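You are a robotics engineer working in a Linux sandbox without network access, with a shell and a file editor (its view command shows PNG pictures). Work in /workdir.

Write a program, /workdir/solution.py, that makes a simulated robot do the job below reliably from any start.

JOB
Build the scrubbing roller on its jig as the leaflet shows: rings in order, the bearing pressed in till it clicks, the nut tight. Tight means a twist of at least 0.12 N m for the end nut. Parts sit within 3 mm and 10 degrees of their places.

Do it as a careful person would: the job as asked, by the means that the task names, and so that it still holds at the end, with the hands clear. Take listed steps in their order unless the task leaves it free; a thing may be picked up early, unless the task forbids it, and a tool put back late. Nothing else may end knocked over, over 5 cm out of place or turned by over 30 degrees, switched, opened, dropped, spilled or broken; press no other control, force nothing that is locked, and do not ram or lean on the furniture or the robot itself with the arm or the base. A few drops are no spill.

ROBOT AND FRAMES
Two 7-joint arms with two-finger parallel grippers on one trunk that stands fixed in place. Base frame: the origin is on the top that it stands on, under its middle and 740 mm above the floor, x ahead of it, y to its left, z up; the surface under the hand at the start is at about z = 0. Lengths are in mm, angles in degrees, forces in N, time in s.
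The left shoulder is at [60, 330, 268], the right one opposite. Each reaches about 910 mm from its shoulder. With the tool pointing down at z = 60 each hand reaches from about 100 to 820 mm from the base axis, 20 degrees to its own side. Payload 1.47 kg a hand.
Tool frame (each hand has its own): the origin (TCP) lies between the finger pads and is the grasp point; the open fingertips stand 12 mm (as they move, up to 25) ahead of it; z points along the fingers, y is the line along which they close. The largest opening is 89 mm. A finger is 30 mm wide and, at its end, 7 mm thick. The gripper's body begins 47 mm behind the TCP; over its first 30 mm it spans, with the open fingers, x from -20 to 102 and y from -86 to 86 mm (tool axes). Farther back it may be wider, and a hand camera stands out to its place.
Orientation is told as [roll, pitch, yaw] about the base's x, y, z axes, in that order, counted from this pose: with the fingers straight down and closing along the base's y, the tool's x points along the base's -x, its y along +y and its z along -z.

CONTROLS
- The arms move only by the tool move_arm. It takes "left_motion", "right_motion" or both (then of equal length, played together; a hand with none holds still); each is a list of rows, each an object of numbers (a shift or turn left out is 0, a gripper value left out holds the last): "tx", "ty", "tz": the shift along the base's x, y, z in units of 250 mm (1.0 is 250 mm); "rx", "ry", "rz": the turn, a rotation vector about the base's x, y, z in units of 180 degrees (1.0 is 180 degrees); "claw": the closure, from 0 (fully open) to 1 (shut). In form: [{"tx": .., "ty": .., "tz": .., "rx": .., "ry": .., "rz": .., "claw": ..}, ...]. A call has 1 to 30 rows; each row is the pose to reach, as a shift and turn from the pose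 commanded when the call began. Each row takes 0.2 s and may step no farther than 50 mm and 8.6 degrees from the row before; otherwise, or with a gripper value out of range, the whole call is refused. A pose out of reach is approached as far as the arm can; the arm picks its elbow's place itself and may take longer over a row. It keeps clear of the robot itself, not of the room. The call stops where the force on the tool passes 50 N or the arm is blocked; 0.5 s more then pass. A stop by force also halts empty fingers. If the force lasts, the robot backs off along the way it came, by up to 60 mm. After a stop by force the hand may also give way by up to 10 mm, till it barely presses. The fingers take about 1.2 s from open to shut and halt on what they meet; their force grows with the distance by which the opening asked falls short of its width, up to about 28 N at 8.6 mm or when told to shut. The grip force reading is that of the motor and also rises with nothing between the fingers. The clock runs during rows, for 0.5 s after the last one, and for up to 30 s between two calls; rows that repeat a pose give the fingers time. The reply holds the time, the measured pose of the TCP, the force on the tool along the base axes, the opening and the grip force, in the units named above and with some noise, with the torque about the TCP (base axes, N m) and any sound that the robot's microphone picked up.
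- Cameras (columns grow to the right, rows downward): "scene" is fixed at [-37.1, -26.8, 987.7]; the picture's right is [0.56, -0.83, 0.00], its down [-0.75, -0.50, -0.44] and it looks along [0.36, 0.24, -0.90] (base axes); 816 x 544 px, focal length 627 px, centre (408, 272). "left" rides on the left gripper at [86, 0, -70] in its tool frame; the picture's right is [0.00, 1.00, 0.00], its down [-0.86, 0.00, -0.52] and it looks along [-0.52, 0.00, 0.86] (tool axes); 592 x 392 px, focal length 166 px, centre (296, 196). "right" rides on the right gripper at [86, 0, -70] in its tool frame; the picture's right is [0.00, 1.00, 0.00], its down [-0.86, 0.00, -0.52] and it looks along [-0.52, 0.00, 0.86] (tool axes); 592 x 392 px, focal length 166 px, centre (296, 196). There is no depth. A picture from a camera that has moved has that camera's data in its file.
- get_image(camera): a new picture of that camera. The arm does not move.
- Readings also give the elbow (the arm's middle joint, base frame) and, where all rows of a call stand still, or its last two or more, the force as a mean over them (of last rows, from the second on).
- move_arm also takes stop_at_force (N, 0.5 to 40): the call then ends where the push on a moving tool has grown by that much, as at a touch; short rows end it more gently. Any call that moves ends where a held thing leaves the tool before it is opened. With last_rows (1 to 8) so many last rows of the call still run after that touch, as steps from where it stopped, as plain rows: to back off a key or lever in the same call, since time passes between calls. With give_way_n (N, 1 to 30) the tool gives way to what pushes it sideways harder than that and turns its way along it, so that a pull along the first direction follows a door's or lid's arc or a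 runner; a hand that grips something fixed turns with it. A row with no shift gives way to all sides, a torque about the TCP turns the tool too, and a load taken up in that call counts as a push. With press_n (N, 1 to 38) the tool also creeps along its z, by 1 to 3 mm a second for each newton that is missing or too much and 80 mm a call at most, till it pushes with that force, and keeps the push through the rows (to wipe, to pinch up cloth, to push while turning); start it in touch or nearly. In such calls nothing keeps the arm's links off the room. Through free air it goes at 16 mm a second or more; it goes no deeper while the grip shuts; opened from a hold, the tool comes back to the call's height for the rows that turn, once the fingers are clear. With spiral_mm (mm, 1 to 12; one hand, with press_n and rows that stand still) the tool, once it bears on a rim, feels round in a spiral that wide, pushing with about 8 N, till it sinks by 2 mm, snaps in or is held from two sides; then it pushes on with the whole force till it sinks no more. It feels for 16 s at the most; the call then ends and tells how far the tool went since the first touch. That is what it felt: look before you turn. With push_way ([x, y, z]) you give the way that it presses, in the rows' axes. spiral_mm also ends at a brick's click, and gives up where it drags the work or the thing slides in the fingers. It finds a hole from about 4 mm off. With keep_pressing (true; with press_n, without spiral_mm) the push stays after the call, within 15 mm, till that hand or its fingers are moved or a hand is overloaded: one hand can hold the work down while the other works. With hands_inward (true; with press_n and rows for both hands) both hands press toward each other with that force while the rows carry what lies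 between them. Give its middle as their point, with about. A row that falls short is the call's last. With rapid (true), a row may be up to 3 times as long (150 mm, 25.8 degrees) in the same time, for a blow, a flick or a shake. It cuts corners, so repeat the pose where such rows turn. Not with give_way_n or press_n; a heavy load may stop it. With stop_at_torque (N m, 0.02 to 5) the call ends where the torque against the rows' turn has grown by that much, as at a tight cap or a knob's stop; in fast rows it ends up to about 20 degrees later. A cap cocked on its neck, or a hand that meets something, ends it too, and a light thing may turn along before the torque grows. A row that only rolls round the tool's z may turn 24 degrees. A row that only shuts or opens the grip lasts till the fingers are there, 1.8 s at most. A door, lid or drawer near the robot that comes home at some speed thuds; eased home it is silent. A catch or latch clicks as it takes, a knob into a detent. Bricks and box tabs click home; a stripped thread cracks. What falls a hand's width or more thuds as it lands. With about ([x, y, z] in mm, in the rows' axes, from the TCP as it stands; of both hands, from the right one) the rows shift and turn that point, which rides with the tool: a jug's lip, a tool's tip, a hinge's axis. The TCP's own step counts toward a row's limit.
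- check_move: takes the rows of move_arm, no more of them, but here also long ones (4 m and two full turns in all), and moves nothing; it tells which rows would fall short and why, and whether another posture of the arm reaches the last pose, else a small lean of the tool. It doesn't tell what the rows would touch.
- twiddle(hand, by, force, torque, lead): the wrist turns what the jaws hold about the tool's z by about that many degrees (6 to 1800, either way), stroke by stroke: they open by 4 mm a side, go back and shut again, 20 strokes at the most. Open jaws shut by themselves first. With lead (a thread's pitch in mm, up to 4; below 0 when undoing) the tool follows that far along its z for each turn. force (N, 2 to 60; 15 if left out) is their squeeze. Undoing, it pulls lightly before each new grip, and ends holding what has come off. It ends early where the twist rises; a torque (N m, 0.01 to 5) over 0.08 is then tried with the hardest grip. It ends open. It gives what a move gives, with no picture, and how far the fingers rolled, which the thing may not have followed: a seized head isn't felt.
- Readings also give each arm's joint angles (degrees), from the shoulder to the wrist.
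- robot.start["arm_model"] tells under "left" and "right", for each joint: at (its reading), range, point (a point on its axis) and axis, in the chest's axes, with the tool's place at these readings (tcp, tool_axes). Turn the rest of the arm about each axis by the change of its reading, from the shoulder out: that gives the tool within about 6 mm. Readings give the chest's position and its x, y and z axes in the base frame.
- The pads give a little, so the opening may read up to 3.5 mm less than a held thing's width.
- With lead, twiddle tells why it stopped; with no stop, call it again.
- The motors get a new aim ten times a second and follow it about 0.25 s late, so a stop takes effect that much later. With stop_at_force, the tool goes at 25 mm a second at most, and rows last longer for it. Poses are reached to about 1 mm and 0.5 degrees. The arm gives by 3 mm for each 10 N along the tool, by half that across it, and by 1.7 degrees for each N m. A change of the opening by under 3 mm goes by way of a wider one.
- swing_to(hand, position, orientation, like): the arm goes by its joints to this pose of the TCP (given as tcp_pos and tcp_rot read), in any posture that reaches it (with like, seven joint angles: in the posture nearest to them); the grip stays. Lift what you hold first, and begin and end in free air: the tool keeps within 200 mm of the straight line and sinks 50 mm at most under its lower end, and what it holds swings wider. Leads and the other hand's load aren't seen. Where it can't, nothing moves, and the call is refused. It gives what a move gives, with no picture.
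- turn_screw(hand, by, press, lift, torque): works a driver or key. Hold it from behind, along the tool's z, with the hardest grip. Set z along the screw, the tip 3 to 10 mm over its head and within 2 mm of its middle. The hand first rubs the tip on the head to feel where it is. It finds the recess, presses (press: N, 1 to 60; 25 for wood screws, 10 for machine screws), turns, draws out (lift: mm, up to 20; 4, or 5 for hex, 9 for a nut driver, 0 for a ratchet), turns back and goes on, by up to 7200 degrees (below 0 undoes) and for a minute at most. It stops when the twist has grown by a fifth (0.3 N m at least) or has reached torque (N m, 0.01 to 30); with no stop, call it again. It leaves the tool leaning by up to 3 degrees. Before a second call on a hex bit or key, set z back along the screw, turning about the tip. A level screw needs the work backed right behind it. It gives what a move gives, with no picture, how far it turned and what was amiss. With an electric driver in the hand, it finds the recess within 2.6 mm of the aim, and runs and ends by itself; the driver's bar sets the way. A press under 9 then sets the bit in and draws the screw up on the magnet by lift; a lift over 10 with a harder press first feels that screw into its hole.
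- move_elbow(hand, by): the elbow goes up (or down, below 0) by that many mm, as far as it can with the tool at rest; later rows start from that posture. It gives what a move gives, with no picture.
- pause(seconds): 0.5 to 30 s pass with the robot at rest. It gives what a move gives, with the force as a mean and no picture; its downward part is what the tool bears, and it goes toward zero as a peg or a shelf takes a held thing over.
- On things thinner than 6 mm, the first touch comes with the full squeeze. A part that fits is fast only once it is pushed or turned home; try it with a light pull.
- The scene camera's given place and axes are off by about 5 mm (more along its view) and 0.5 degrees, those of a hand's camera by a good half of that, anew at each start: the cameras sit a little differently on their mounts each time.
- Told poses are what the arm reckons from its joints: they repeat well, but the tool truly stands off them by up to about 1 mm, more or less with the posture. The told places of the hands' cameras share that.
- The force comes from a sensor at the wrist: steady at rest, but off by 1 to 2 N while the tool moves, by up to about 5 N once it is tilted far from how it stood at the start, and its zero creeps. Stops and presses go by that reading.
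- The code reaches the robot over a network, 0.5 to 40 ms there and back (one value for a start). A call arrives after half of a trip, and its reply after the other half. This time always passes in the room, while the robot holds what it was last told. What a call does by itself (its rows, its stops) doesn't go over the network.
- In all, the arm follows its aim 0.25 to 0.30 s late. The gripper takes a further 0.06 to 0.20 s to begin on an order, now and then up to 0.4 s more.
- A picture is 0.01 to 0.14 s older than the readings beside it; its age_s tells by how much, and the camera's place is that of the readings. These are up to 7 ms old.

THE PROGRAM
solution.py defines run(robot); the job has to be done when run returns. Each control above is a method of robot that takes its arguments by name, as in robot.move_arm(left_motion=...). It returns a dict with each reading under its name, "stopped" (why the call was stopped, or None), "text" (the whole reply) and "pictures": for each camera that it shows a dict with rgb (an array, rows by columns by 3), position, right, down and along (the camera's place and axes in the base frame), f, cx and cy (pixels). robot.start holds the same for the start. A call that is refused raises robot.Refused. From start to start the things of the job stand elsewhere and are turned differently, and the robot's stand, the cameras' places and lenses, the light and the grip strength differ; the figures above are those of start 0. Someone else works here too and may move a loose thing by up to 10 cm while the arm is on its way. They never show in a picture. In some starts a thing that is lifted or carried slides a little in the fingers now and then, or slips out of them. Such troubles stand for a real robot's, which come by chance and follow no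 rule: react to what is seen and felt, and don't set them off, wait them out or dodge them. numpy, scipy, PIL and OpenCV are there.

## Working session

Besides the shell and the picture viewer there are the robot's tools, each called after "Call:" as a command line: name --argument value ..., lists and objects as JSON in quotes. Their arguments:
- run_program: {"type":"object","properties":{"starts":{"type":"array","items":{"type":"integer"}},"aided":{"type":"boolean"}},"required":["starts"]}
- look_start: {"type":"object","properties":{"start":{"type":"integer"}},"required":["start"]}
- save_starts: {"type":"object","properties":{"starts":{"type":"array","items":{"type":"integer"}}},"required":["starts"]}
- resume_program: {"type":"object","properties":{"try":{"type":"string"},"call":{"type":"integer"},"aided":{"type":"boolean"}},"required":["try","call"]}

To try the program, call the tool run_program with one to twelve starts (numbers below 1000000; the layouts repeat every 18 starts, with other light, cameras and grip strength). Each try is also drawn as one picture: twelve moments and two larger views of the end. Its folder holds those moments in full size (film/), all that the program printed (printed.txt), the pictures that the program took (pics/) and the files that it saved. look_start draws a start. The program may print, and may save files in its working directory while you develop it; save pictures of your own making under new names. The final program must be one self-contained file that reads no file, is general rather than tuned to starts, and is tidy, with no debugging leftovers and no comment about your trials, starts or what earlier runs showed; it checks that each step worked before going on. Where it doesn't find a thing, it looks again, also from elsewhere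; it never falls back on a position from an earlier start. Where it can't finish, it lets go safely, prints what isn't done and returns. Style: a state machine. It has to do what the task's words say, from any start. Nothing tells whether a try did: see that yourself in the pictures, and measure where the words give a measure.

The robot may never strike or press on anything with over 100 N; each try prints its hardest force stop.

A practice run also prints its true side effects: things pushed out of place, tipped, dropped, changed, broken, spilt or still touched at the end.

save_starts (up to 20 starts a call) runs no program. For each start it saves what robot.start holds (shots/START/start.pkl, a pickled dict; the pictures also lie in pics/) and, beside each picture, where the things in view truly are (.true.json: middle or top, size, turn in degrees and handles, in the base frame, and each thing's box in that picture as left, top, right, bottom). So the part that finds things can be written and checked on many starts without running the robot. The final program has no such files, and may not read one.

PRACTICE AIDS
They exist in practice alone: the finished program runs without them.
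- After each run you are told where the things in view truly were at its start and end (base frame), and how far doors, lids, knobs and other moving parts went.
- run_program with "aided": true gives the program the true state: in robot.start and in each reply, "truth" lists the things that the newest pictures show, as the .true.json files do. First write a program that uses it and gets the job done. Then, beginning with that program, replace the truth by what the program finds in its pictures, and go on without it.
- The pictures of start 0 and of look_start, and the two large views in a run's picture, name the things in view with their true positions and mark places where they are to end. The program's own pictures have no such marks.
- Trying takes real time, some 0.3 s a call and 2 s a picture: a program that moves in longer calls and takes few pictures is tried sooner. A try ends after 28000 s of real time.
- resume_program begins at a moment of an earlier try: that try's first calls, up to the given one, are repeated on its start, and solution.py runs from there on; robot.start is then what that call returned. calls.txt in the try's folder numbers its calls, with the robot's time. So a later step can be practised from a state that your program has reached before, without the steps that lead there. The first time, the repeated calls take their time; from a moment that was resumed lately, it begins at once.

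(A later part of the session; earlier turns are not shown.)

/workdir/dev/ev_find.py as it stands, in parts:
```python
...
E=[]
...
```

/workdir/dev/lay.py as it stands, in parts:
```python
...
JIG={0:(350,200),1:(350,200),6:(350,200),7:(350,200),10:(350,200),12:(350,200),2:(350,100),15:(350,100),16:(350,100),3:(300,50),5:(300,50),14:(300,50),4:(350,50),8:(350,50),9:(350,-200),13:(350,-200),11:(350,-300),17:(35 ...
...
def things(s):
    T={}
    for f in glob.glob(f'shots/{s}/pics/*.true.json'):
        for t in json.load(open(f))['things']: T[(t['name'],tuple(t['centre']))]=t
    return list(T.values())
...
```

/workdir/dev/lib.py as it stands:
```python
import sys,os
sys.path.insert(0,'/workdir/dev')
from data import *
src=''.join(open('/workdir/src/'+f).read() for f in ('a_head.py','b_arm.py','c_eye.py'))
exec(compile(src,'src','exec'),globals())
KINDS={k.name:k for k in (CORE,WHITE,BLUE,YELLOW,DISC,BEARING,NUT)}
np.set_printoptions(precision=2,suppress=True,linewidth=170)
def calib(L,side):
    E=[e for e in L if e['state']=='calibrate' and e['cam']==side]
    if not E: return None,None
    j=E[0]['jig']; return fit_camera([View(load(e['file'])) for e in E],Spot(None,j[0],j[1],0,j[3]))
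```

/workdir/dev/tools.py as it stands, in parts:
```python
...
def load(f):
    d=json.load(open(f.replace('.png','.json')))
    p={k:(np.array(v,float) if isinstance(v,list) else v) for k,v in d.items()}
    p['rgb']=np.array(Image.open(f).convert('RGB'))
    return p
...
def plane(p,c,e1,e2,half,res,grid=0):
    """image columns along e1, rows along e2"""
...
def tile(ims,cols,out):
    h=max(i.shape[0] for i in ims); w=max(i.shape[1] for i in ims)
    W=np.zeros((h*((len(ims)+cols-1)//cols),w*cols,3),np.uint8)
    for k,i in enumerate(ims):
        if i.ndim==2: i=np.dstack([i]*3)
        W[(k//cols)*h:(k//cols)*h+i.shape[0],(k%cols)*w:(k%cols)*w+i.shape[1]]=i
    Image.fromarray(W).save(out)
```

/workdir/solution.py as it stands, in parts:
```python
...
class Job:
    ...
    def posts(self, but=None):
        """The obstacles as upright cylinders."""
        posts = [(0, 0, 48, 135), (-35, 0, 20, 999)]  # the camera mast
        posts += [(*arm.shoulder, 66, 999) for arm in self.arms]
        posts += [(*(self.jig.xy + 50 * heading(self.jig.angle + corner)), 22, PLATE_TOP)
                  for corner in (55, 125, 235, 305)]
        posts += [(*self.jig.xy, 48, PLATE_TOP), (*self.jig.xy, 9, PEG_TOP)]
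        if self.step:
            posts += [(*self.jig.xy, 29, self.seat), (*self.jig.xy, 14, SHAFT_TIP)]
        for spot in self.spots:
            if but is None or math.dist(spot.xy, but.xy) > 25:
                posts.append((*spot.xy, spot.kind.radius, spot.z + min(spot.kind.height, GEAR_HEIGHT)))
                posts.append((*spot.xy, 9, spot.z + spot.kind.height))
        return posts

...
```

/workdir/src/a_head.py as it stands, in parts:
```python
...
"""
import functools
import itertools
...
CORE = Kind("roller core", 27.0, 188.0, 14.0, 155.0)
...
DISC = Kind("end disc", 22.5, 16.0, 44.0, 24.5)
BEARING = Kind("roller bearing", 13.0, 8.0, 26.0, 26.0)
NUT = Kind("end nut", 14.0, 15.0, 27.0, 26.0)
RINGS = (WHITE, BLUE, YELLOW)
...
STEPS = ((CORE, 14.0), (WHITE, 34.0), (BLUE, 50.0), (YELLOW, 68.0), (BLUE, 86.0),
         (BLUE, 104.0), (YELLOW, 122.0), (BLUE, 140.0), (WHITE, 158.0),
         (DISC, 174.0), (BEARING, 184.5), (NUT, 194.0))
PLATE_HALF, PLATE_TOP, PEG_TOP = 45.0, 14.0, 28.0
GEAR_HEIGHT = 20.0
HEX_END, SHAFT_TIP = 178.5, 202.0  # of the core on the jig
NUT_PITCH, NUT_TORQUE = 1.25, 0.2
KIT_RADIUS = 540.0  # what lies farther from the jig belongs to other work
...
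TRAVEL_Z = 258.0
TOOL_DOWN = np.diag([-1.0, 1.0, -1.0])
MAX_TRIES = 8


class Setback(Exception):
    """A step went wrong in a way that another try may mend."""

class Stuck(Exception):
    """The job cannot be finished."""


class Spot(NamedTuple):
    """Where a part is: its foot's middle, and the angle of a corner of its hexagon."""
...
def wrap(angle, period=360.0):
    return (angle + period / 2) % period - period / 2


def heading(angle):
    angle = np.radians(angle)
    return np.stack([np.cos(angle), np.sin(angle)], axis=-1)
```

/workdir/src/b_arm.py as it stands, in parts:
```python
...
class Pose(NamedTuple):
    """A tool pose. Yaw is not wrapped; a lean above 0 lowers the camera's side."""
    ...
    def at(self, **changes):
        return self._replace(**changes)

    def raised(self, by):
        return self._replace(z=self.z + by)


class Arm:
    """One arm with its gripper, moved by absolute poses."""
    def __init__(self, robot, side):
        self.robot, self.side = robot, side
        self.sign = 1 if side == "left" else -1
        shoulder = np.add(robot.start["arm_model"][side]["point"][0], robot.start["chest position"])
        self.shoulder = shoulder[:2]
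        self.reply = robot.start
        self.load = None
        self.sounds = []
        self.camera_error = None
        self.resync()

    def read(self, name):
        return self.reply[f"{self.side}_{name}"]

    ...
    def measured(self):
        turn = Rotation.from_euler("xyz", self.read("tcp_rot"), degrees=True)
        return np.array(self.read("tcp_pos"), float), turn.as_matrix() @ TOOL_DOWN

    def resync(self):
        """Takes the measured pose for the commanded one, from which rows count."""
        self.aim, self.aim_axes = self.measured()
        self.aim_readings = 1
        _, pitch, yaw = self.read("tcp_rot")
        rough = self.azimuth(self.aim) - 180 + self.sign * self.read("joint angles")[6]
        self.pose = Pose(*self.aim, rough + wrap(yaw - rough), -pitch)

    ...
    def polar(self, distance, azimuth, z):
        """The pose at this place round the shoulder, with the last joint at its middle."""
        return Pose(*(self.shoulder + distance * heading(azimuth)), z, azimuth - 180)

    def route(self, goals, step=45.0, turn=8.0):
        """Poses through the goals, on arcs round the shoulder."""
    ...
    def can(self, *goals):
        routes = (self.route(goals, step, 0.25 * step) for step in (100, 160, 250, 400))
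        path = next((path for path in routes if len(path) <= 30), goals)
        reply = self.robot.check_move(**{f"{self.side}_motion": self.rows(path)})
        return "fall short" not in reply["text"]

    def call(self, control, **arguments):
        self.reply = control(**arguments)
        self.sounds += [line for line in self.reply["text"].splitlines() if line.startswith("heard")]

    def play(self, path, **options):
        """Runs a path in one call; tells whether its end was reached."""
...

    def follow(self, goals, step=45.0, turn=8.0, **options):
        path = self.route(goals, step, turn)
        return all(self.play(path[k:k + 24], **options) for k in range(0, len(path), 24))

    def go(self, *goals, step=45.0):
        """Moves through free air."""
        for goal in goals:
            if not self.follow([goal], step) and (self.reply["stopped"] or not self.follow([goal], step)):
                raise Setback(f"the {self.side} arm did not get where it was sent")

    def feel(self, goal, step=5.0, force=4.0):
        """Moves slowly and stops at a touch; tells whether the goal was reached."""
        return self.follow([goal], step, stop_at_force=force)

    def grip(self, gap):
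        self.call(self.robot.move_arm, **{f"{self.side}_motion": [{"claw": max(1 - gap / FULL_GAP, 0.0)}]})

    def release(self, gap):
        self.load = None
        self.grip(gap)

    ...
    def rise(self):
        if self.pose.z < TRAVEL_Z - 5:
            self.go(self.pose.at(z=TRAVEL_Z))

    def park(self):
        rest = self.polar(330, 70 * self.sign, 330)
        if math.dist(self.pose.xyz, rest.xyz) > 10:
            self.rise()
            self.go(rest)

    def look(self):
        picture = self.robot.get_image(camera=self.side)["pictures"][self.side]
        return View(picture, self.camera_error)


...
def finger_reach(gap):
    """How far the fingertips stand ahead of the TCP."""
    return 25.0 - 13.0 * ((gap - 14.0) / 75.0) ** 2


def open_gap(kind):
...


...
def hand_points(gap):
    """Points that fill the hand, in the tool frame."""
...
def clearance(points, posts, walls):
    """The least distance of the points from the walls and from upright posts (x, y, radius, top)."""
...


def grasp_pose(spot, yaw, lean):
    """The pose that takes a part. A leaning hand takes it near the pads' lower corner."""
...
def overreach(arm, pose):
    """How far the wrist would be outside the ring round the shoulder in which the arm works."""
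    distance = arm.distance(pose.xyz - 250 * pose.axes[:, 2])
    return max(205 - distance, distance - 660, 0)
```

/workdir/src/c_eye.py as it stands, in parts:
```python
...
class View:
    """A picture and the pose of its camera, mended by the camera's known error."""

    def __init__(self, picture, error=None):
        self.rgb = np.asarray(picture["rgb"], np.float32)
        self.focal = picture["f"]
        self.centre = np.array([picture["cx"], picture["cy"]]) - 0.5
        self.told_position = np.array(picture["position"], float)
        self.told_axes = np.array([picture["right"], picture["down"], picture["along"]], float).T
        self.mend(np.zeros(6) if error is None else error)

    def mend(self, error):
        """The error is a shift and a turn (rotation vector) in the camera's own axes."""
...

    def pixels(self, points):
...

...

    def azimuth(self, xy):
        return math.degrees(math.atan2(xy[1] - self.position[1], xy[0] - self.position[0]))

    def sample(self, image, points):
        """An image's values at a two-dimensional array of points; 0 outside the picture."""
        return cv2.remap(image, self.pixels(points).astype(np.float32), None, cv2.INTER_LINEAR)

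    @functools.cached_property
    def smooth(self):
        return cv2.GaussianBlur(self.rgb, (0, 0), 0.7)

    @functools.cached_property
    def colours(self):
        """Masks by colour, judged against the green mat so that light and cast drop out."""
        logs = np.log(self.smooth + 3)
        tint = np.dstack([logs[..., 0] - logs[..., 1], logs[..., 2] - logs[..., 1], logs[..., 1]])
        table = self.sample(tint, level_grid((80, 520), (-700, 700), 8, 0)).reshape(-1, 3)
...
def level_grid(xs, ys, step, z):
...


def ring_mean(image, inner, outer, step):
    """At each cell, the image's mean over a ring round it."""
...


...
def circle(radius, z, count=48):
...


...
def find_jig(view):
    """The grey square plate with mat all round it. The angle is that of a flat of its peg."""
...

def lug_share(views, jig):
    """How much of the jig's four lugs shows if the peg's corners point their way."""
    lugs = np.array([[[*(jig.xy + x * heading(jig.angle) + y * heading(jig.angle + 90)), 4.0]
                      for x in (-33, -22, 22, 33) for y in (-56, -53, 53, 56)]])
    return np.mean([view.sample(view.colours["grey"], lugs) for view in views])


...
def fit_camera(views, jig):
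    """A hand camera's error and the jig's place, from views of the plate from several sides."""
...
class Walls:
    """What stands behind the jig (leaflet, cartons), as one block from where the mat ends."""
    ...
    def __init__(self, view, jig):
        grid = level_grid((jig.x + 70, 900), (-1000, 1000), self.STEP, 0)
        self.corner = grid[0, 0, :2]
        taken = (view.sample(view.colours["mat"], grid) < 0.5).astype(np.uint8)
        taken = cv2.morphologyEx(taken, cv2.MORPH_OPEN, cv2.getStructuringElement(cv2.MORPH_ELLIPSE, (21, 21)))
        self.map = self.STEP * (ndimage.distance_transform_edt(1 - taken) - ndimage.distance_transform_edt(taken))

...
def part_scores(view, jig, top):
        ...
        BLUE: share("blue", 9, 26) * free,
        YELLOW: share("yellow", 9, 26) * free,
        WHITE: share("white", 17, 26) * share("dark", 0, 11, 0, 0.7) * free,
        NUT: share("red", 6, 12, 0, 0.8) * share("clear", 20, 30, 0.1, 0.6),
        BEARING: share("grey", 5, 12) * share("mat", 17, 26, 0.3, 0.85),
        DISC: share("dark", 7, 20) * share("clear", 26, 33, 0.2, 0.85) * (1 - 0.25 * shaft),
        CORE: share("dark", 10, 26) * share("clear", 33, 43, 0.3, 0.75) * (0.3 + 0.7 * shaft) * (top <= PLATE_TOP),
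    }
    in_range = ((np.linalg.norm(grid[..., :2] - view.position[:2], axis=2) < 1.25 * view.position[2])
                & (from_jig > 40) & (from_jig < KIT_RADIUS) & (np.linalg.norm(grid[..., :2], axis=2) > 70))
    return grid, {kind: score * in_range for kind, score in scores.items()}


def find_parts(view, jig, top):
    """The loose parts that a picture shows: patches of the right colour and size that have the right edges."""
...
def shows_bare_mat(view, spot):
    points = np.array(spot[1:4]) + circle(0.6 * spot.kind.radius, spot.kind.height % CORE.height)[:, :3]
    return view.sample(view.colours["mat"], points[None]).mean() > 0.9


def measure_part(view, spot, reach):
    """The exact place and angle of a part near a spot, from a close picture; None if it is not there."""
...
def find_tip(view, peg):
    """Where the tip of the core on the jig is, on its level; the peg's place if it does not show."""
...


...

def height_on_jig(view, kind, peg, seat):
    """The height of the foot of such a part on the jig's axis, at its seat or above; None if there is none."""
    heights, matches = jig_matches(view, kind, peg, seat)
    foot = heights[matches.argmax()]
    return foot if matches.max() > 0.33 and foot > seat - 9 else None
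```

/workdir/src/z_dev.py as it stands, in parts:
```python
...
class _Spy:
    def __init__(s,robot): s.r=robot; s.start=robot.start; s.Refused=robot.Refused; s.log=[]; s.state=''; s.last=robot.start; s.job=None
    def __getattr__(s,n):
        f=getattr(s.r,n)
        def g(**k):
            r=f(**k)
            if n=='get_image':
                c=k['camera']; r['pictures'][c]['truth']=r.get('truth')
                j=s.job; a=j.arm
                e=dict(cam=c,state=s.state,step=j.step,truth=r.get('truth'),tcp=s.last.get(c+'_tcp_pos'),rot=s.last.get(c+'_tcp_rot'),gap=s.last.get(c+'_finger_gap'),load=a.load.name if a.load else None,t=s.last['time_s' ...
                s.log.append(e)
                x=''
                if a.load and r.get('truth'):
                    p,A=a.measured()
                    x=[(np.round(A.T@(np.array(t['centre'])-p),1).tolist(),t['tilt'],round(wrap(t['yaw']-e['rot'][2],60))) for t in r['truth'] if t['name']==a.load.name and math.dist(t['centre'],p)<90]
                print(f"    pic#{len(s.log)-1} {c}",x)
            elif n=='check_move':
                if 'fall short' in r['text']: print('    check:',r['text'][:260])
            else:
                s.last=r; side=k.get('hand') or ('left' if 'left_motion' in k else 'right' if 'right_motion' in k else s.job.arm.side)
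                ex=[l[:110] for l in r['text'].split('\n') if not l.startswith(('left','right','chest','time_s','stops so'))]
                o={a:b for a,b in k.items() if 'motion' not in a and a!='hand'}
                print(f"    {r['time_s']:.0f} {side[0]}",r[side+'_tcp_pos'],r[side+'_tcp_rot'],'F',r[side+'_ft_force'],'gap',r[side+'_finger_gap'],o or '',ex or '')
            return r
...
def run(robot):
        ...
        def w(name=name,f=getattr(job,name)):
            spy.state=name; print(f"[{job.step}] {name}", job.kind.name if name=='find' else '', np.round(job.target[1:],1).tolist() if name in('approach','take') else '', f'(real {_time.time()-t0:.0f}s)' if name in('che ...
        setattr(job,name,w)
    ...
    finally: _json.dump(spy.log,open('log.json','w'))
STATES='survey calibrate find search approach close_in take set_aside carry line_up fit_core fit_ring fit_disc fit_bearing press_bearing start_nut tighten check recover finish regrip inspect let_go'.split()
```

View /workdir/v/bad.png

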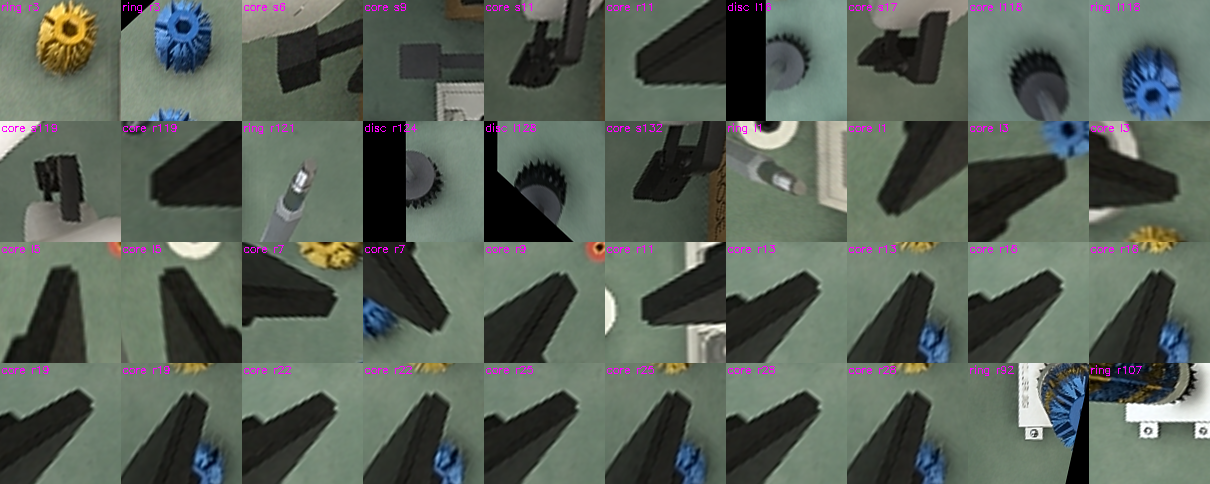

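View /workdir/v/miss.png

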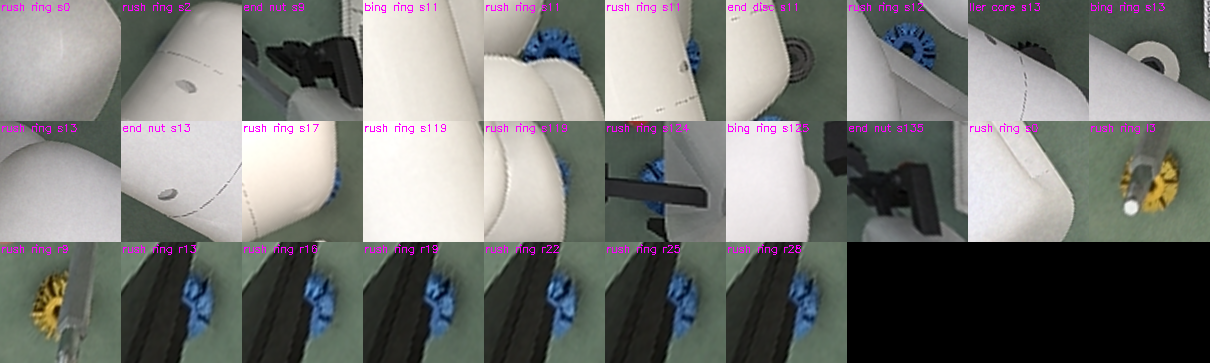

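```bash
cd /workdir; python - <<'E'
s=open('src/c_eye.py').read()
def rep(a,b,n=1):
    global s
    assert s.count(a)>=1,a
    s=s.replace(a,b)
rep('''    def __init__(self, picture, error=None):
        self.rgb = np.asarray(picture["rgb"], np.float32)
''','''    def __init__(self, picture, error, on_hand):
        self.rgb = np.asarray(picture["rgb"], np.float32)
        self.on_hand = on_hand
''')
rep('''        self.mend(np.zeros(6) if error is None else error)''','''        self.mend(error)''')
rep('''    @functools.cached_property
    def smooth''','''    def covers(self, points):
        return self.sample(np.ones(self.rgb.shape[:2], np.float32), points)

    @functools.cached_property
    def smooth''')
rep('''    in_range = ((np.linalg.norm(grid[..., :2] - view.position[:2], axis=2) < 1.25 * view.position[2])
                & (from_jig > 40)''','''    if view.on_hand:  # the dark fingers stand in the picture's lower half
        for kind in (DISC, CORE):
            scores[kind] *= view.pixels(grid)[..., 1] < view.centre[1]
    for lug in lugs(jig):
        scores[BEARING] *= np.linalg.norm(grid[..., :2] - lug, axis=2) > 12
    in_range = ((np.linalg.norm(grid[..., :2] - view.position[:2], axis=2) < 1.25 * view.position[2])
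                & (ring_mean(view.covers(grid), 0, 34, step) > 0.97)
                & (from_jig > 40)''')
rep('''def lug_share(views, jig):
    """How much of the jig's four lugs shows if the peg's corners point their way."""
    lugs = np.array([[[*(jig.xy + x * heading(jig.angle) + y * heading(jig.angle + 90)), 4.0]
                      for x in (-33, -22, 22, 33) for y in (-56, -53, 53, 56)]])
    return np.mean([view.sample(view.colours["grey"], lugs) for view in views])
''','''def lugs(jig):
    """The middles of the four lugs that hold the jig down; the peg's corners point to their sides."""
    return [jig.xy + x * heading(jig.angle) + y * heading(jig.angle + 90) for x in (-27.5, 27.5) for y in (-54.5, 54.5)]


def lug_share(views, jig):
    """How much of the lugs shows where this turn of the jig would have them."""
    points = np.array([[[*(lug + side * heading(jig.angle)), 4.0] for lug in lugs(jig) for side in (-6, -5, 5, 6)]])
    return np.mean([view.sample(view.colours["grey"], points) for view in views])
''')
rep('''        taken = (view.sample(view.colours["mat"], grid) < 0.5).astype(np.uint8)
''','''        unseen_nearby = (view.covers(grid) < 1) & (grid[..., 0] < jig.x + 200)
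        taken = ((view.sample(view.colours["mat"], grid) < 0.5) & ~unseen_nearby).astype(np.uint8)
''')
rep('''spot.kind.height % CORE.height)''','''min(spot.kind.height, GEAR_HEIGHT))''')
rep('''def height_on_jig(view, kind, peg, seat):''','''def height_on_jig(view, kind, peg, seat, least_match):''')
rep('''matches.max() > 0.33 and foot''','''matches.max() > least_match and foot''')
open('src/c_eye.py','w').write(s)

s=open('src/b_arm.py').read()
rep('''        self.camera_error = None''','''        self.camera_error = np.zeros(6)''')
rep('''View(picture, self.camera_error)''','''View(picture, self.camera_error, on_hand=True)''')
rep('''    def follow(self, goals, step=45.0, turn=8.0, **options):
        path = self.route(goals, step, turn)
        return all(self.play(path[k:k + 24], **options) for k in range(0, len(path), 24))

    def go(self, *goals, step=45.0):
        """Moves through free air."""
        for goal in goals:
            if not self.follow([goal], step) and (self.reply["stopped"] or not self.follow([goal], step)):
                raise Setback(f"the {self.side} arm did not get where it was sent")

    def feel(self, goal, step=5.0, force=4.0):
        """Moves slowly and stops at a touch; tells whether the goal was reached."""
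        return self.follow([goal], step, stop_at_force=force)
''','''    def follow(self, goal, step, **options):
        path = self.route([goal], step)
        return all(self.play(path[k:k + 28], **options) for k in range(0, len(path), 28))

    def go(self, goal, step=45.0):
        """Moves through free air."""
        if not self.follow(goal, step) and (self.reply["stopped"] or not self.follow(goal, step)):
            raise Setback(f"the {self.side} arm did not get where it was sent")

    def feel(self, goal, step=5.0, force=4.0):
        """Moves slowly and stops at a touch; tells whether the goal was reached."""
        return self.follow(goal, step, stop_at_force=force)

    def press(self, force, by=0.0, turn=2.0, **options):
        """Presses down with this force while the hand turns by that much, at most 30 steps of turn."""
        self.play(self.route([self.pose.at(yaw=self.pose.yaw + by)], turn=turn), press_n=force, **options)
''')
rep('''    """How far the wrist would be outside the ring round the shoulder in which the arm works."""
    distance = arm.distance(pose.xyz - 250 * pose.axes[:, 2])
    return max(205 - distance, distance - 660, 0)''','''    """How far the wrist would be outside the ring round its shoulder, or too near the other shoulder."""
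    wrist = pose.xyz - 250 * pose.axes[:, 2]
    distance = arm.distance(wrist)
    return max(205 - distance, distance - 660, 190 - arm.distance(wrist * [1, -1, 1]), 0)''')
open('src/b_arm.py','w').write(s)

s=open('src/a_head.py').read()
rep('''MAX_TRIES = 8
''','''MAX_TRIES, MAX_STATES = 8, 80  # for one part
LOOKOUTS = ((480, -20), (330, -50), (480, -55), (330, 20), (480, 25), (330, 60))  # distance, azimuth
''')
open('src/a_head.py','w').write(s)
E
cat > src/d_job.py <<'E'
# ---------------------------------------------------------------- the job

def misses(spacing):
    """Offsets at which to try a fit: the middle, then two circles round it."""
    return [np.zeros(2), *(spacing * heading(angle) for angle in range(0, 360, 60)),
            *(1.8 * spacing * heading(angle) for angle in range(30, 390, 60))]


class Job:
    """The state machine. Each state is a method that returns the next state."""

    def __init__(self, robot):
        self.robot = robot
        self.arms = [Arm(robot, "left"), Arm(robot, "right")]
        self.arm = self.arms[0]
        self.overview = None  # the fixed camera's first picture
        self.scene_error = np.zeros(6)
        self.jig = None
        self.pegs = {}        # the jig's place as each arm's own camera and joints have it
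        self.walls = None
        self.spots = []       # loose parts
        self.begin(0)

    def begin(self, step):
        self.step = step
        self.tries = self.states = 0
        self.target = self.grasp = self.held = self.axis = None
        self.picked = False
        self.bad_grasps, self.bad_spots = [], []

    @property
    def kind(self):
        return STEPS[self.step][0]

    @property
    def seat(self):
        return STEPS[self.step][1]

    @property
    def peg(self):
        return self.pegs[self.arm.side]

    def run(self):
        state = self.survey
        while state:
            self.states += 1
            try:
                state = state()
            except (Setback, self.robot.Refused) as trouble:
                print(f"Setback: {trouble}.")
                self.tries += 1
                state = self.recover
            if state and (self.tries >= MAX_TRIES or self.states >= MAX_STATES):
                state = self.give_up()

    # ---- what is where

    def use(self, arm):
        """Makes this the working arm and gets the other out of its way."""
        for other in self.arms:
            if other is not arm:
                other.park()
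        self.arm = arm

    def views(self):
        """Pictures of the work: from the fixed camera, then from the hands at several places."""
        for arm in self.arms:
            arm.park()
        yield View(self.robot.get_image(camera="scene")["pictures"]["scene"], self.scene_error, on_hand=False)
        for arm in sorted(self.arms, key=lambda arm: arm is not self.arm):
            self.use(arm)
            for distance, azimuth in LOOKOUTS:
                arm.go(arm.polar(distance, azimuth * arm.sign, 300))
                yield arm.look()

    def chart(self):
        self.walls = Walls(self.overview, self.jig)
        self.spots = find_parts(self.overview, self.jig, self.seat)

    def note(self, view):
        """Enters the loose parts that a picture shows, and strikes out those that are gone."""
        seen = find_parts(view, self.jig, self.seat)
        self.spots = seen + [old for old in self.spots if not shows_bare_mat(view, old)
                             and all(math.dist(old.xy, new.xy) > 30 for new in seen)]
        return seen

    def forget(self, spot):
        self.spots = [other for other in self.spots if math.dist(other.xy, spot.xy) > 25]

    def doubts(self, spot):
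        """How often a closer look has failed to confirm a part at this place."""
        return sum(math.dist(bad.xy, spot.xy) < 20 for bad in self.bad_spots)

    def candidates(self):
        """The loose parts of the kind that is next, the most promising first."""
        return sorted((spot for spot in self.spots if spot.kind is self.kind),
                      key=lambda spot: (self.doubts(spot), math.dist(spot.xy, self.jig.xy)))

    def posts(self, but=None):
        """The obstacles as upright cylinders."""
        posts = [(0, 0, 48, 135), (-35, 0, 20, 999)]  # the camera mast
        posts += [(*arm.shoulder, 66, 999) for arm in self.arms]
        posts += [(*(self.jig.xy + 45 * heading(self.jig.angle + corner)), 20, PLATE_TOP)
                  for corner in range(45, 360, 90)]
        posts += [(*lug, 12, PLATE_TOP) for lug in lugs(self.jig)]
        posts += [(*self.jig.xy, 48, PLATE_TOP), (*self.jig.xy, 9, PEG_TOP)]
        if self.step:
            posts += [(*self.jig.xy, 29, self.seat), (*self.jig.xy, 14, SHAFT_TIP)]
        for spot in self.spots:
            if but is None or math.dist(spot.xy, but.xy) > 25:
                posts.append((*spot.xy, spot.kind.radius, min(spot.kind.height, GEAR_HEIGHT)))
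                posts.append((*spot.xy, 9, spot.kind.height))
        return posts

    def room(self, pose, gap, but=None):
        return clearance(pose.xyz + hand_points(gap) @ pose.axes.T, self.posts(but), self.walls)

    def serves_jig(self, arm):
        return not overreach(arm, Pose(*self.jig.xy, TRAVEL_Z, 0))

    def plan_grasp(self, spot):
        """Picks the arm and the pose that take a part with the most room, upright if that will do."""
        options = []
        leans = (0,) if spot.kind is CORE else (0, 14, -14, 22, -22, 30, -30)
        for arm, twist, lean in itertools.product(self.arms, range(-150, 151, 15), leans):
            pose = grasp_pose(spot, arm.azimuth(spot.xy) - 180 + twist, lean)
            if overreach(arm, pose) > 40 or (spot.kind is CORE and abs(twist) > 105):
                continue
            cost = (3 * max(22 - self.room(pose, open_gap(spot.kind), spot), 0)
                    + 3 * overreach(arm, pose) + 0.03 * abs(twist) + 0.02 * arm.distance(spot.xy)
                    + (30 + abs(lean)) * bool(lean) + 40 * (not self.serves_jig(arm))
                    + 6 * (arm is not self.arm))
            cost += sum(80 for side, bad in self.bad_grasps if side == arm.side and bad.lean == lean
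                        and math.dist(bad.xy, pose.xy) < 25 and abs(bad.yaw - pose.yaw) < 35)
            options.append((cost, arm, pose))
        for _, arm, pose in sorted(options, key=lambda option: option[0])[:60]:
            self.use(arm)
            if arm.can(pose.at(z=TRAVEL_Z), pose.raised(60), pose):
                return pose
        self.bad_spots.append(spot)
        raise Setback(f"no hand reaches the {spot.kind.name}")

    def plan_put_down(self):
        """A clear place on the mat from which an upright hand can bring the held part to the jig, and the pose there."""
        arm, kind, lean = self.arm, self.kind, self.grasp.lean

        def handy(xy):
            return (math.hypot(*xy) > 200 and math.dist(xy, self.jig.xy) > 165 and arm.distance(xy) < 620
                    and all(other.distance(xy) > 240 for other in self.arms)
                    and any(self.serves_jig(other) and other.distance(xy) < 620 for other in self.arms))

        def cost(xy):
            room = clearance(np.array([[*xy, 0.0]]), self.posts(), self.walls)
            return 10 * max(kind.radius + 55 - room, 0) + math.dist(xy, arm.pose.xy)

        places = level_grid((140, self.jig.x + 110), (self.jig.y - 400, self.jig.y + 401), 20, 0).reshape(-1, 3)
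        for xy in sorted(filter(handy, places[:, :2]), key=cost)[:20]:
            spot = Spot(kind, *xy)
            poses = [grasp_pose(spot, arm.azimuth(xy) - 180 + twist, lean) for twist in range(-150, 151, 15)]
            pose = max(poses, key=lambda pose: min(self.room(pose, open_gap(kind)), 20)
                       - overreach(arm, pose) - 0.02 * abs(pose.yaw - arm.pose.yaw))
            if arm.can(pose.at(z=TRAVEL_Z), pose):
                return spot, pose
        raise Setback(f"there is no room to put the {kind.name} down")

    # ---- states: getting ready

    def survey(self):
        for view in self.views():
            if not view.on_hand:
                self.overview = view
            self.jig = find_jig(view)
            if self.jig:
                self.chart()
                return self.find
        raise Setback("the jig is not to be seen")

    def calibrate(self):
        """Looks at the jig from several sides, which fixes both its place and the camera's."""
        arm, gap = self.arm, 60.0
        arm.grip(gap)
        views = []
        for twists in (range(-150, -89, 15), range(-30, 31, 15), range(90, 151, 15)):
            ahead = arm.azimuth(self.jig.xy) - 180
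            pose = max((Pose(*self.jig.xy, 75.0, ahead + twist) for twist in twists),
                       key=lambda pose: min(self.room(pose, gap), 40) - 0.01 * abs(pose.yaw - ahead - twists[2]))
            arm.go(pose.at(z=TRAVEL_Z))
            views.append(arm.look())
            if len(views) == 1 and not self.pegs:
                self.align_overview(find_jig(views[0]))
            self.note(views[-1])
            if self.room(pose, gap) > 15:
                if arm.feel(pose, step=10, force=6):
                    views.append(arm.look())
                arm.rise()
        arm.camera_error, self.jig = fit_camera(views, self.jig)
        self.pegs[arm.side] = self.jig
        return self.find

    def align_overview(self, jig):
        """Shifts the fixed camera so that it has the jig where a hand's camera has it."""
        if jig and math.dist(jig.xy, self.jig.xy) < 50:
            self.scene_error[:3] += np.append(jig.xy - self.jig.xy, 0) @ self.overview.told_axes
            self.overview.mend(self.scene_error)
            self.jig = jig
            self.chart()

    def find(self):
        spots = self.candidates()
        if not spots or self.doubts(spots[0]):
            return self.search
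        return self.choose

    def search(self):
        for view in self.views():
            if any(spot.kind is self.kind and not self.doubts(spot) for spot in self.note(view)):
                break
        if not self.candidates():
            raise Setback(f"no {self.kind.name} is to be seen")
        return self.choose

    def choose(self):
        for arm in sorted(self.arms, key=lambda arm: arm.distance(self.jig.xy)):
            if self.serves_jig(arm) and arm.side not in self.pegs:
                self.use(arm)
                return self.calibrate
        self.target = self.candidates()[0]
        return self.approach

    # ---- states: taking a part

    def approach(self):
        planned = self.target
        self.grasp = self.plan_grasp(planned)
        arm = self.arm
        arm.grip(open_gap(self.kind))
        arm.go(self.grasp.at(z=TRAVEL_Z))
        self.forget(planned)
        seen = [spot for spot in self.note(arm.look()) if spot.kind is self.kind]
        self.target = min(seen, key=lambda spot: math.dist(spot.xy, planned.xy), default=None)
        if self.target is None or math.dist(self.target.xy, planned.xy) > 40:
            self.bad_spots.append(planned)
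            raise Setback(f"the {self.kind.name} is no longer where it was")
        if math.dist(self.target.xy, planned.xy) > 9:
            return self.approach
        return self.grope if self.doubts(self.target) else self.close_in

    def move_in(self, height):
        """Brings the open hand in line with the target, then to this height over the grasp."""
        arm = self.arm
        self.grasp = grasp_pose(self.target, self.grasp.yaw, self.grasp.lean)
        goal = self.grasp.raised(height)
        off = math.dist(goal.xy, arm.pose.xy) > 3 or abs(goal.yaw - arm.pose.yaw) > 3
        if (off and not arm.feel(goal.at(z=arm.pose.z))) or not arm.feel(goal, step=10, force=5):
            self.bad_grasps.append((arm.side, self.grasp))
            raise Setback(f"the hand met something on its way to the {self.kind.name}")

    def look_closely(self):
        """Measures the target; tells whether the hand is in line with it."""
        spot = measure_part(self.arm.look(), self.target, reach=14)
        if spot is None:
            self.bad_spots.append(self.target)
            raise Setback(f"the {self.kind.name} is not under the hand")
        shift = math.dist(spot.xy, self.target.xy)
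        turn = wrap(spot.angle - self.grasp.yaw, 60) if spot.kind is CORE else 0.0  # the jaws take its flats
        self.target, self.grasp = spot, self.grasp.at(yaw=self.grasp.yaw + turn)
        return shift < 3 and abs(turn) < 3

    def close_in(self):
        """Comes down over the part, looking again before the last move and before the jaws shut."""
        self.move_in(70 if self.kind is CORE else 40 + 1.5 * max(self.grasp.lean, 0))
        self.look_closely()
        for _ in range(3):
            self.move_in(0)
            if self.grasp.lean or self.look_closely():
                break
        return self.take

    def grope(self):
        """Takes a part that does not lie flat on the mat by feel, to lay it down properly."""
        arm = self.arm
        self.move_in(30)
        if not arm.feel(self.grasp):
            arm.feel(arm.pose.raised(2))
        self.shut(slack=6)
        return self.set_aside

    def shut(self, slack):
        arm, kind = self.arm, self.kind
        arm.grip(0.0)
        if abs(arm.gap - kind.width) > slack:
            raise Setback(f"the jaws did not close well on the {kind.name}")
        arm.load, self.picked = kind, True
        self.forget(self.target)

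    def take(self):
        self.shut(slack=3.5)
        return self.set_aside if self.grasp.lean or self.arm.side not in self.pegs else self.carry

    def set_aside(self):
        """Puts the held part down in a clear place, to be taken afresh."""
        arm = self.arm
        arm.rise()
        spot, pose = self.plan_put_down()
        arm.go(pose.at(z=TRAVEL_Z))
        arm.feel(pose.raised(25), step=10)
        arm.feel(pose.raised(-3), step=3)
        arm.release(open_gap(self.kind))
        self.picked = False
        arm.rise()
        self.spots.append(spot)
        self.target = spot
        return self.approach

    # ---- states: fitting a part

    def carry(self):
        arm, kind, peg = self.arm, self.kind, self.peg
        yaw = arm.azimuth(peg.xy) - 180
        if kind is NUT:
            yaw += 120  # leaves the wrist room to start the thread
        else:
            corner = 0.0 if kind is CORE else self.target.angle - arm.pose.yaw
            yaw += wrap(peg.angle + 30 - corner - yaw, 60)
        z, step = (CORE.hold + PEG_TOP + 15, 25) if kind is CORE else (TRAVEL_Z, 45)
        arm.go(arm.pose.at(z=z), step)
        arm.go(Pose(*peg.xy, z, yaw), step)
        return self.line_up

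    def line_up(self):
        """Looks how the part sits in the hand and where the shaft's tip is."""
        arm, kind = self.arm, self.kind
        xyz, axes = arm.measured()
        view = arm.look()
        spot = measure_part(view, Spot(kind, *xyz[:2], xyz[2] - kind.hold), reach=9)
        if spot is None or math.dist(spot.xy, xyz[:2]) > (3 if kind is NUT else 4.5) + self.tries:
            raise Setback(f"the {kind.name} has shifted in the hand")
        self.held = Spot(kind, *(axes[:2, :2].T @ (spot.xy - xyz[:2])), angle=spot.angle - arm.read("tcp_rot")[2])
        self.axis = find_tip(view, self.peg) if kind in (BEARING, NUT) else self.peg.xy
        if kind in RINGS:
            return self.fit_ring
        return {CORE: self.fit_core, DISC: self.fit_disc, BEARING: self.fit_bearing, NUT: self.start_nut}[kind]

    def aim_held(self, foot, yaw, miss=(0.0, 0.0)):
        """The pose that has the held part on the jig's axis with its foot at this height."""
        offset = Pose(0, 0, 0, yaw).axes[:2, :2] @ self.held.xy
        return Pose(*(self.axis + miss - offset), foot + self.kind.hold, yaw)

    @property
    def foot(self):
        return self.arm.pose.z - self.kind.hold

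    def lower(self, entry, foot, yaw, spacing, step):
        """Lowers the held part over the shaft's tip, trying places round it if it lands on the rim."""
        arm = self.arm
        for miss in misses(spacing):
            arm.feel(self.aim_held(entry + 6, yaw, miss))
            arm.feel(self.aim_held(foot, yaw, miss), step)
            if self.foot < entry - 7:
                return
            arm.go(arm.pose.raised(8))
        raise Setback(f"the {self.kind.name} does not go over the shaft")

    def turn_till_it_sinks(self):
        """Presses lightly and turns till the hexagons meet."""
        arm = self.arm
        top = arm.pose.z
        for _ in range(13):
            arm.press(4, by=6, stop_at_torque=0.12)
            if arm.pose.z < top - 2.5 or arm.reply["stopped"]:
                arm.press(4, by=-4)
                return
        raise Setback(f"the {self.kind.name} does not find the hexagon")

    def fit_core(self):
        arm = self.arm
        arm.feel(self.aim_held(PEG_TOP + 6, arm.pose.yaw))
        arm.feel(self.aim_held(self.seat - 8, arm.pose.yaw), step=3)
        if self.foot > self.seat + 8:
            self.turn_till_it_sinks()
            arm.feel(arm.pose.raised(-20), step=3)
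        arm.release(open_gap(CORE))
        arm.rise()
        return self.check

    def fit_ring(self):
        arm, kind = self.arm, self.kind
        yaw = arm.pose.yaw + wrap(self.peg.angle + 30 - self.held.angle - arm.pose.yaw, 60)
        lowest = max(self.seat + 1, LOWEST_HOLD)
        self.lower(SHAFT_TIP, lowest, yaw, spacing=3.0, step=3)
        if self.foot > HEX_END - 8:
            self.turn_till_it_sinks()
            arm.feel(arm.pose.at(z=lowest + kind.hold))
        arm.release(open_gap(kind))
        return self.check

    def fit_disc(self):
        arm = self.arm
        self.lower(SHAFT_TIP - 4, self.seat - 3, arm.pose.yaw, spacing=2.0, step=2)
        if self.foot > self.seat + 2:
            self.turn_till_it_sinks()
        arm.release(open_gap(DISC))
        return self.check

    def fit_bearing(self):
        arm = self.arm
        arm.sounds.clear()
        self.lower(SHAFT_TIP, self.seat, arm.pose.yaw, spacing=1.4, step=1.5)
        arm.release(open_gap(BEARING))
        return self.press_bearing

    def press_bearing(self):
        """Presses with the fingertips, one on each side of the shaft, ever harder till the click."""
        arm, gap = self.arm, 15.0
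        above = Pose(*self.peg.xy, SHAFT_TIP + finger_reach(gap) + 3, arm.pose.yaw)
        arm.go(above)
        arm.grip(gap)
        arm.feel(above.raised(-20), step=2)
        for force in (10, 14, 19, 25, 32, None):
            if any("snap" in sound or "click" in sound for sound in arm.sounds):
                arm.go(arm.pose.raised(30))
                arm.grip(open_gap(BEARING))
                return self.check
            if force:
                arm.press(force)
        raise Setback("the bearing did not click")

    def start_nut(self):
        arm = self.arm
        arm.feel(self.aim_held(SHAFT_TIP + 5, arm.pose.yaw))
        arm.feel(self.aim_held(SHAFT_TIP - 8, arm.pose.yaw), step=1.5)
        arm.load = None  # from here on it hangs on the thread and must not be lifted
        arm.press(3, by=-230, turn=8, stop_at_torque=0.1)
        return self.tighten

    def tighten(self):
        arm = self.arm
        for _ in range(4):
            arm.call(self.robot.twiddle, hand=arm.side, by=900, force=15, lead=NUT_PITCH, torque=NUT_TORQUE)
            arm.resync()
            if "torque asked for" in arm.reply["text"]:
                return self.check
            if "nothing" in arm.reply["text"]:
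                break
        raise Setback("the nut did not come tight")

    def check(self):
        """Looks whether the part sits where it belongs."""
        arm, kind = self.arm, self.kind
        foot = height_on_jig(arm.look(), kind, self.peg, self.seat, least_match=0.2)
        if foot is None or abs(foot - self.seat) > (6 if kind in (CORE, *RINGS) else 3):
            raise Setback(f"the {kind.name} does not sit in its place")
        print(f"The {kind.name} is in place.")
        arm.rise()
        if self.step + 1 == len(STEPS):
            return self.finish
        self.begin(self.step + 1)
        return self.find

    # ---- states: trouble and the end

    def recover(self):
        arm = self.arm
        if arm.load:
            return self.set_aside
        arm.grip(open_gap(self.kind))
        arm.rise()
        if self.jig is None:
            return self.survey
        if self.picked and arm.side in self.pegs and math.dist(arm.pose.xy, self.jig.xy) < 120:
            return self.inspect
        self.picked = False
        self.note(arm.look())
        return self.find

    def inspect(self):
        """Finds out whether a part that left the hand near the jig is on it, and goes on from there."""
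        arm, kind, peg = self.arm, self.kind, self.peg
        yaw = arm.azimuth(peg.xy) - 180 + (0, 60, -60)[self.tries % 3]
        arm.go(Pose(*peg.xy, TRAVEL_Z, yaw))
        view = arm.look()
        self.note(view)
        foot = height_on_jig(view, kind, peg, self.seat, least_match=0.42 if kind in (BEARING, NUT) else 0.3)
        if foot is None:
            self.picked = False
            return self.find
        if kind is BEARING and foot < self.seat + 10:
            return self.press_bearing
        if kind is CORE and foot < self.seat + 8:
            return self.check
        self.target = Spot(kind, *peg.xy, max(foot, LOWEST_HOLD) if kind in RINGS else foot)
        self.grasp = grasp_pose(self.target, yaw, 0.0)
        self.move_in(0)
        if kind is NUT:
            return self.tighten
        return self.take if foot > max(self.seat + (8 if kind in RINGS else 2), LOWEST_HOLD * (kind is not CORE)) else self.check

    def finish(self):
        for arm in self.arms:
            arm.park()
        print("The roller is built: rings in order, bearing clicked in, nut tight.")

    def give_up(self):
        """Lays down what is held, takes the hands away and tells what is left to do."""
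        arm = self.arm
        for action in (lambda: arm.load and self.set_aside(), lambda: arm.load or arm.grip(open_gap(self.kind)), arm.park):
            with contextlib.suppress(Setback, self.robot.Refused):
                action()
        print("Giving up. Not done:", ", ".join(kind.name for kind, _ in STEPS[self.step:]))


def run(robot):
    Job(robot).run()
E
python - <<'E'
s=open('/workdir/src/a_head.py').read()
s=s.replace('''import functools''','''import contextlib
import functools''')
s=s.replace('''class Stuck(Exception):
    """The job cannot be finished."""


''','')
s=s.replace('''NUT_PITCH, NUT_TORQUE''','''LOWEST_HOLD = 136.0  # of a held ring's foot; any lower, and the shaft would meet the palm
NUT_PITCH, NUT_TORQUE''')
open('/workdir/src/a_head.py','w').write(s)
s=open('/workdir/src/z_dev.py').read()
s=s.replace('''        def g(**k):
''','''        def g(**k):
            if _time.time()-s.t0>LIMIT: raise RuntimeError('wall clock guard')
''').replace("s.job=None","s.job=None; s.t0=_time.time()")
s=s.replace("STATES='survey","LIMIT=1300\nSTATES='choose grope survey")
s=s.replace("if name in('approach','take') else ''","if name in('approach','take') and job.target else np.round([*job.held[1:],*job.axis],1).tolist() if name.startswith(('fit','start')) else ''")
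s=s.replace("c=k['camera']; r['pictures'][c]['truth']=r.get('truth')","c=k['camera']")
open('/workdir/src/z_dev.py','w').write(s)
s=open('/workdir/dev/lib.py').read()
s=s.replace("def calib(L,side):","_V=View\ndef View(p,err=None): return _V(p,np.zeros(6) if err is None else err,p['f']<300)\ndef calib(L,side):")
s=s.replace("j=E[0]['jig']","j=E[-1]['jig']")
open('/workdir/dev/lib.py','w').write(s)
E
cat > build.sh <<'E'
#!/bin/sh
cd /workdir
python - "$1" <<'P'
import sys
fs=['a_head','b_arm','c_eye','d_job']+(['z_dev'] if sys.argv[1]=='dev' else [])
open('solution.py','w').write('\n\n\n'.join(open(f'src/{f}.py').read().strip('\n') for f in fs)+'\n')
P
python -m py_compile solution.py && wc -l solution.py
E
chmod +x build.sh; ./build.sh dev;  python dev/ev_find.py shots runs/016_start0 | head -2 | cut -c1-700
cat > dev/x.py <<'E'
import sys; sys.path.insert(0,'dev')
from lib import *
from lay import things,JIG
ims=[]
for s in range(18):
    p=load(f'shots/{s}/pics/000_scene.png'); v=View(p); jig=find_jig(v); W=Walls(v,jig)
    im=plane(p,[420,jig.y,0],[0,-1,0],[-1,0,0],(600,380),4)
    gx=np.arange(-600,600.1,4); gy=np.arange(-380,380.1,4)
    P=np.dstack(np.broadcast_arrays(420-gy[:,None],jig.y-gx[None,:],0.)).reshape(-1,3)
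    d=W.distance(P).reshape(len(gy),len(gx)); im[np.abs(d)<4.1]=(255,0,255)
    T=[t for t in things(s) if t['name'] in KINDS]
    for t in T: cv2.circle(im,(int((jig.y-t['centre'][1]+600)/4),int((420-t['centre'][0]+380)/4)),2,(0,255,255),-1)
    print(s,np.round(jig[1:]),round(min(W.distance(np.array([t['centre']]))[0] for t in T)),end=' | ')
    ims.append(im)
tile(ims,5,'v/m.png')
E
python dev/x.py
```

```text
1246 solution.py
152 0.3046446426918632
('blue brush ring', 'false') 2; ('blue brush ring', 'miss') 15; ('blue brush ring', 'ok') 379; ('climbing ring', 'miss') 4; ('climbing ring', 'ok') 173; ('end disc', 'false') 1; ('end disc', 'miss') 4; ('end disc', 'ok') 119; ('end nut', 'miss') 3; ('end nut', 'ok') 119; ('roller bearing', 'false') 3; ('roller bearing', 'miss') 1; ('roller bearing', 'ok') 101; ('roller core', 'false') 7; ('roller core', 'miss') 1; ('roller core', 'ok') 97; ('yellow brush ring', 'false') 1; ('yellow brush ring', 'miss') 4; ('yellow brush ring', 'ok') 195; 
0 [350. 194.   0.   0.] 56 | 1 [361. 203.   0.   0.] 53 | 2 [356.  98.   0.   0.] -23 | 3 [298.  55.   0.   0.] 66 | 4 [348.  37.   0.   0.] 60 | 5 [302.  47.   0.   0.] 76 | 6 [352. 196.   0.   0.] 93 | 7 [348. 189.   0.   0.] 63 | 8 [355.  53.   0.   0.] 26 | 9 [ 347. -203.    0.    0.] 33 | 10 [334. 204.   0.   0.] 31 | 11 [ 356. -299.    0.    0.] 73 | 12 [352. 206.   0.   0.] 69 | 13 [ 349. -208.    0.    0.] 25 | 14 [311.  60.   0.   0.] 71 | 15 [354.  93.   0.   0.] 61 | 16 [337. 102.   0.   0.] 49 | 17 [359. 149.   0.   0.] 60 | 
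```

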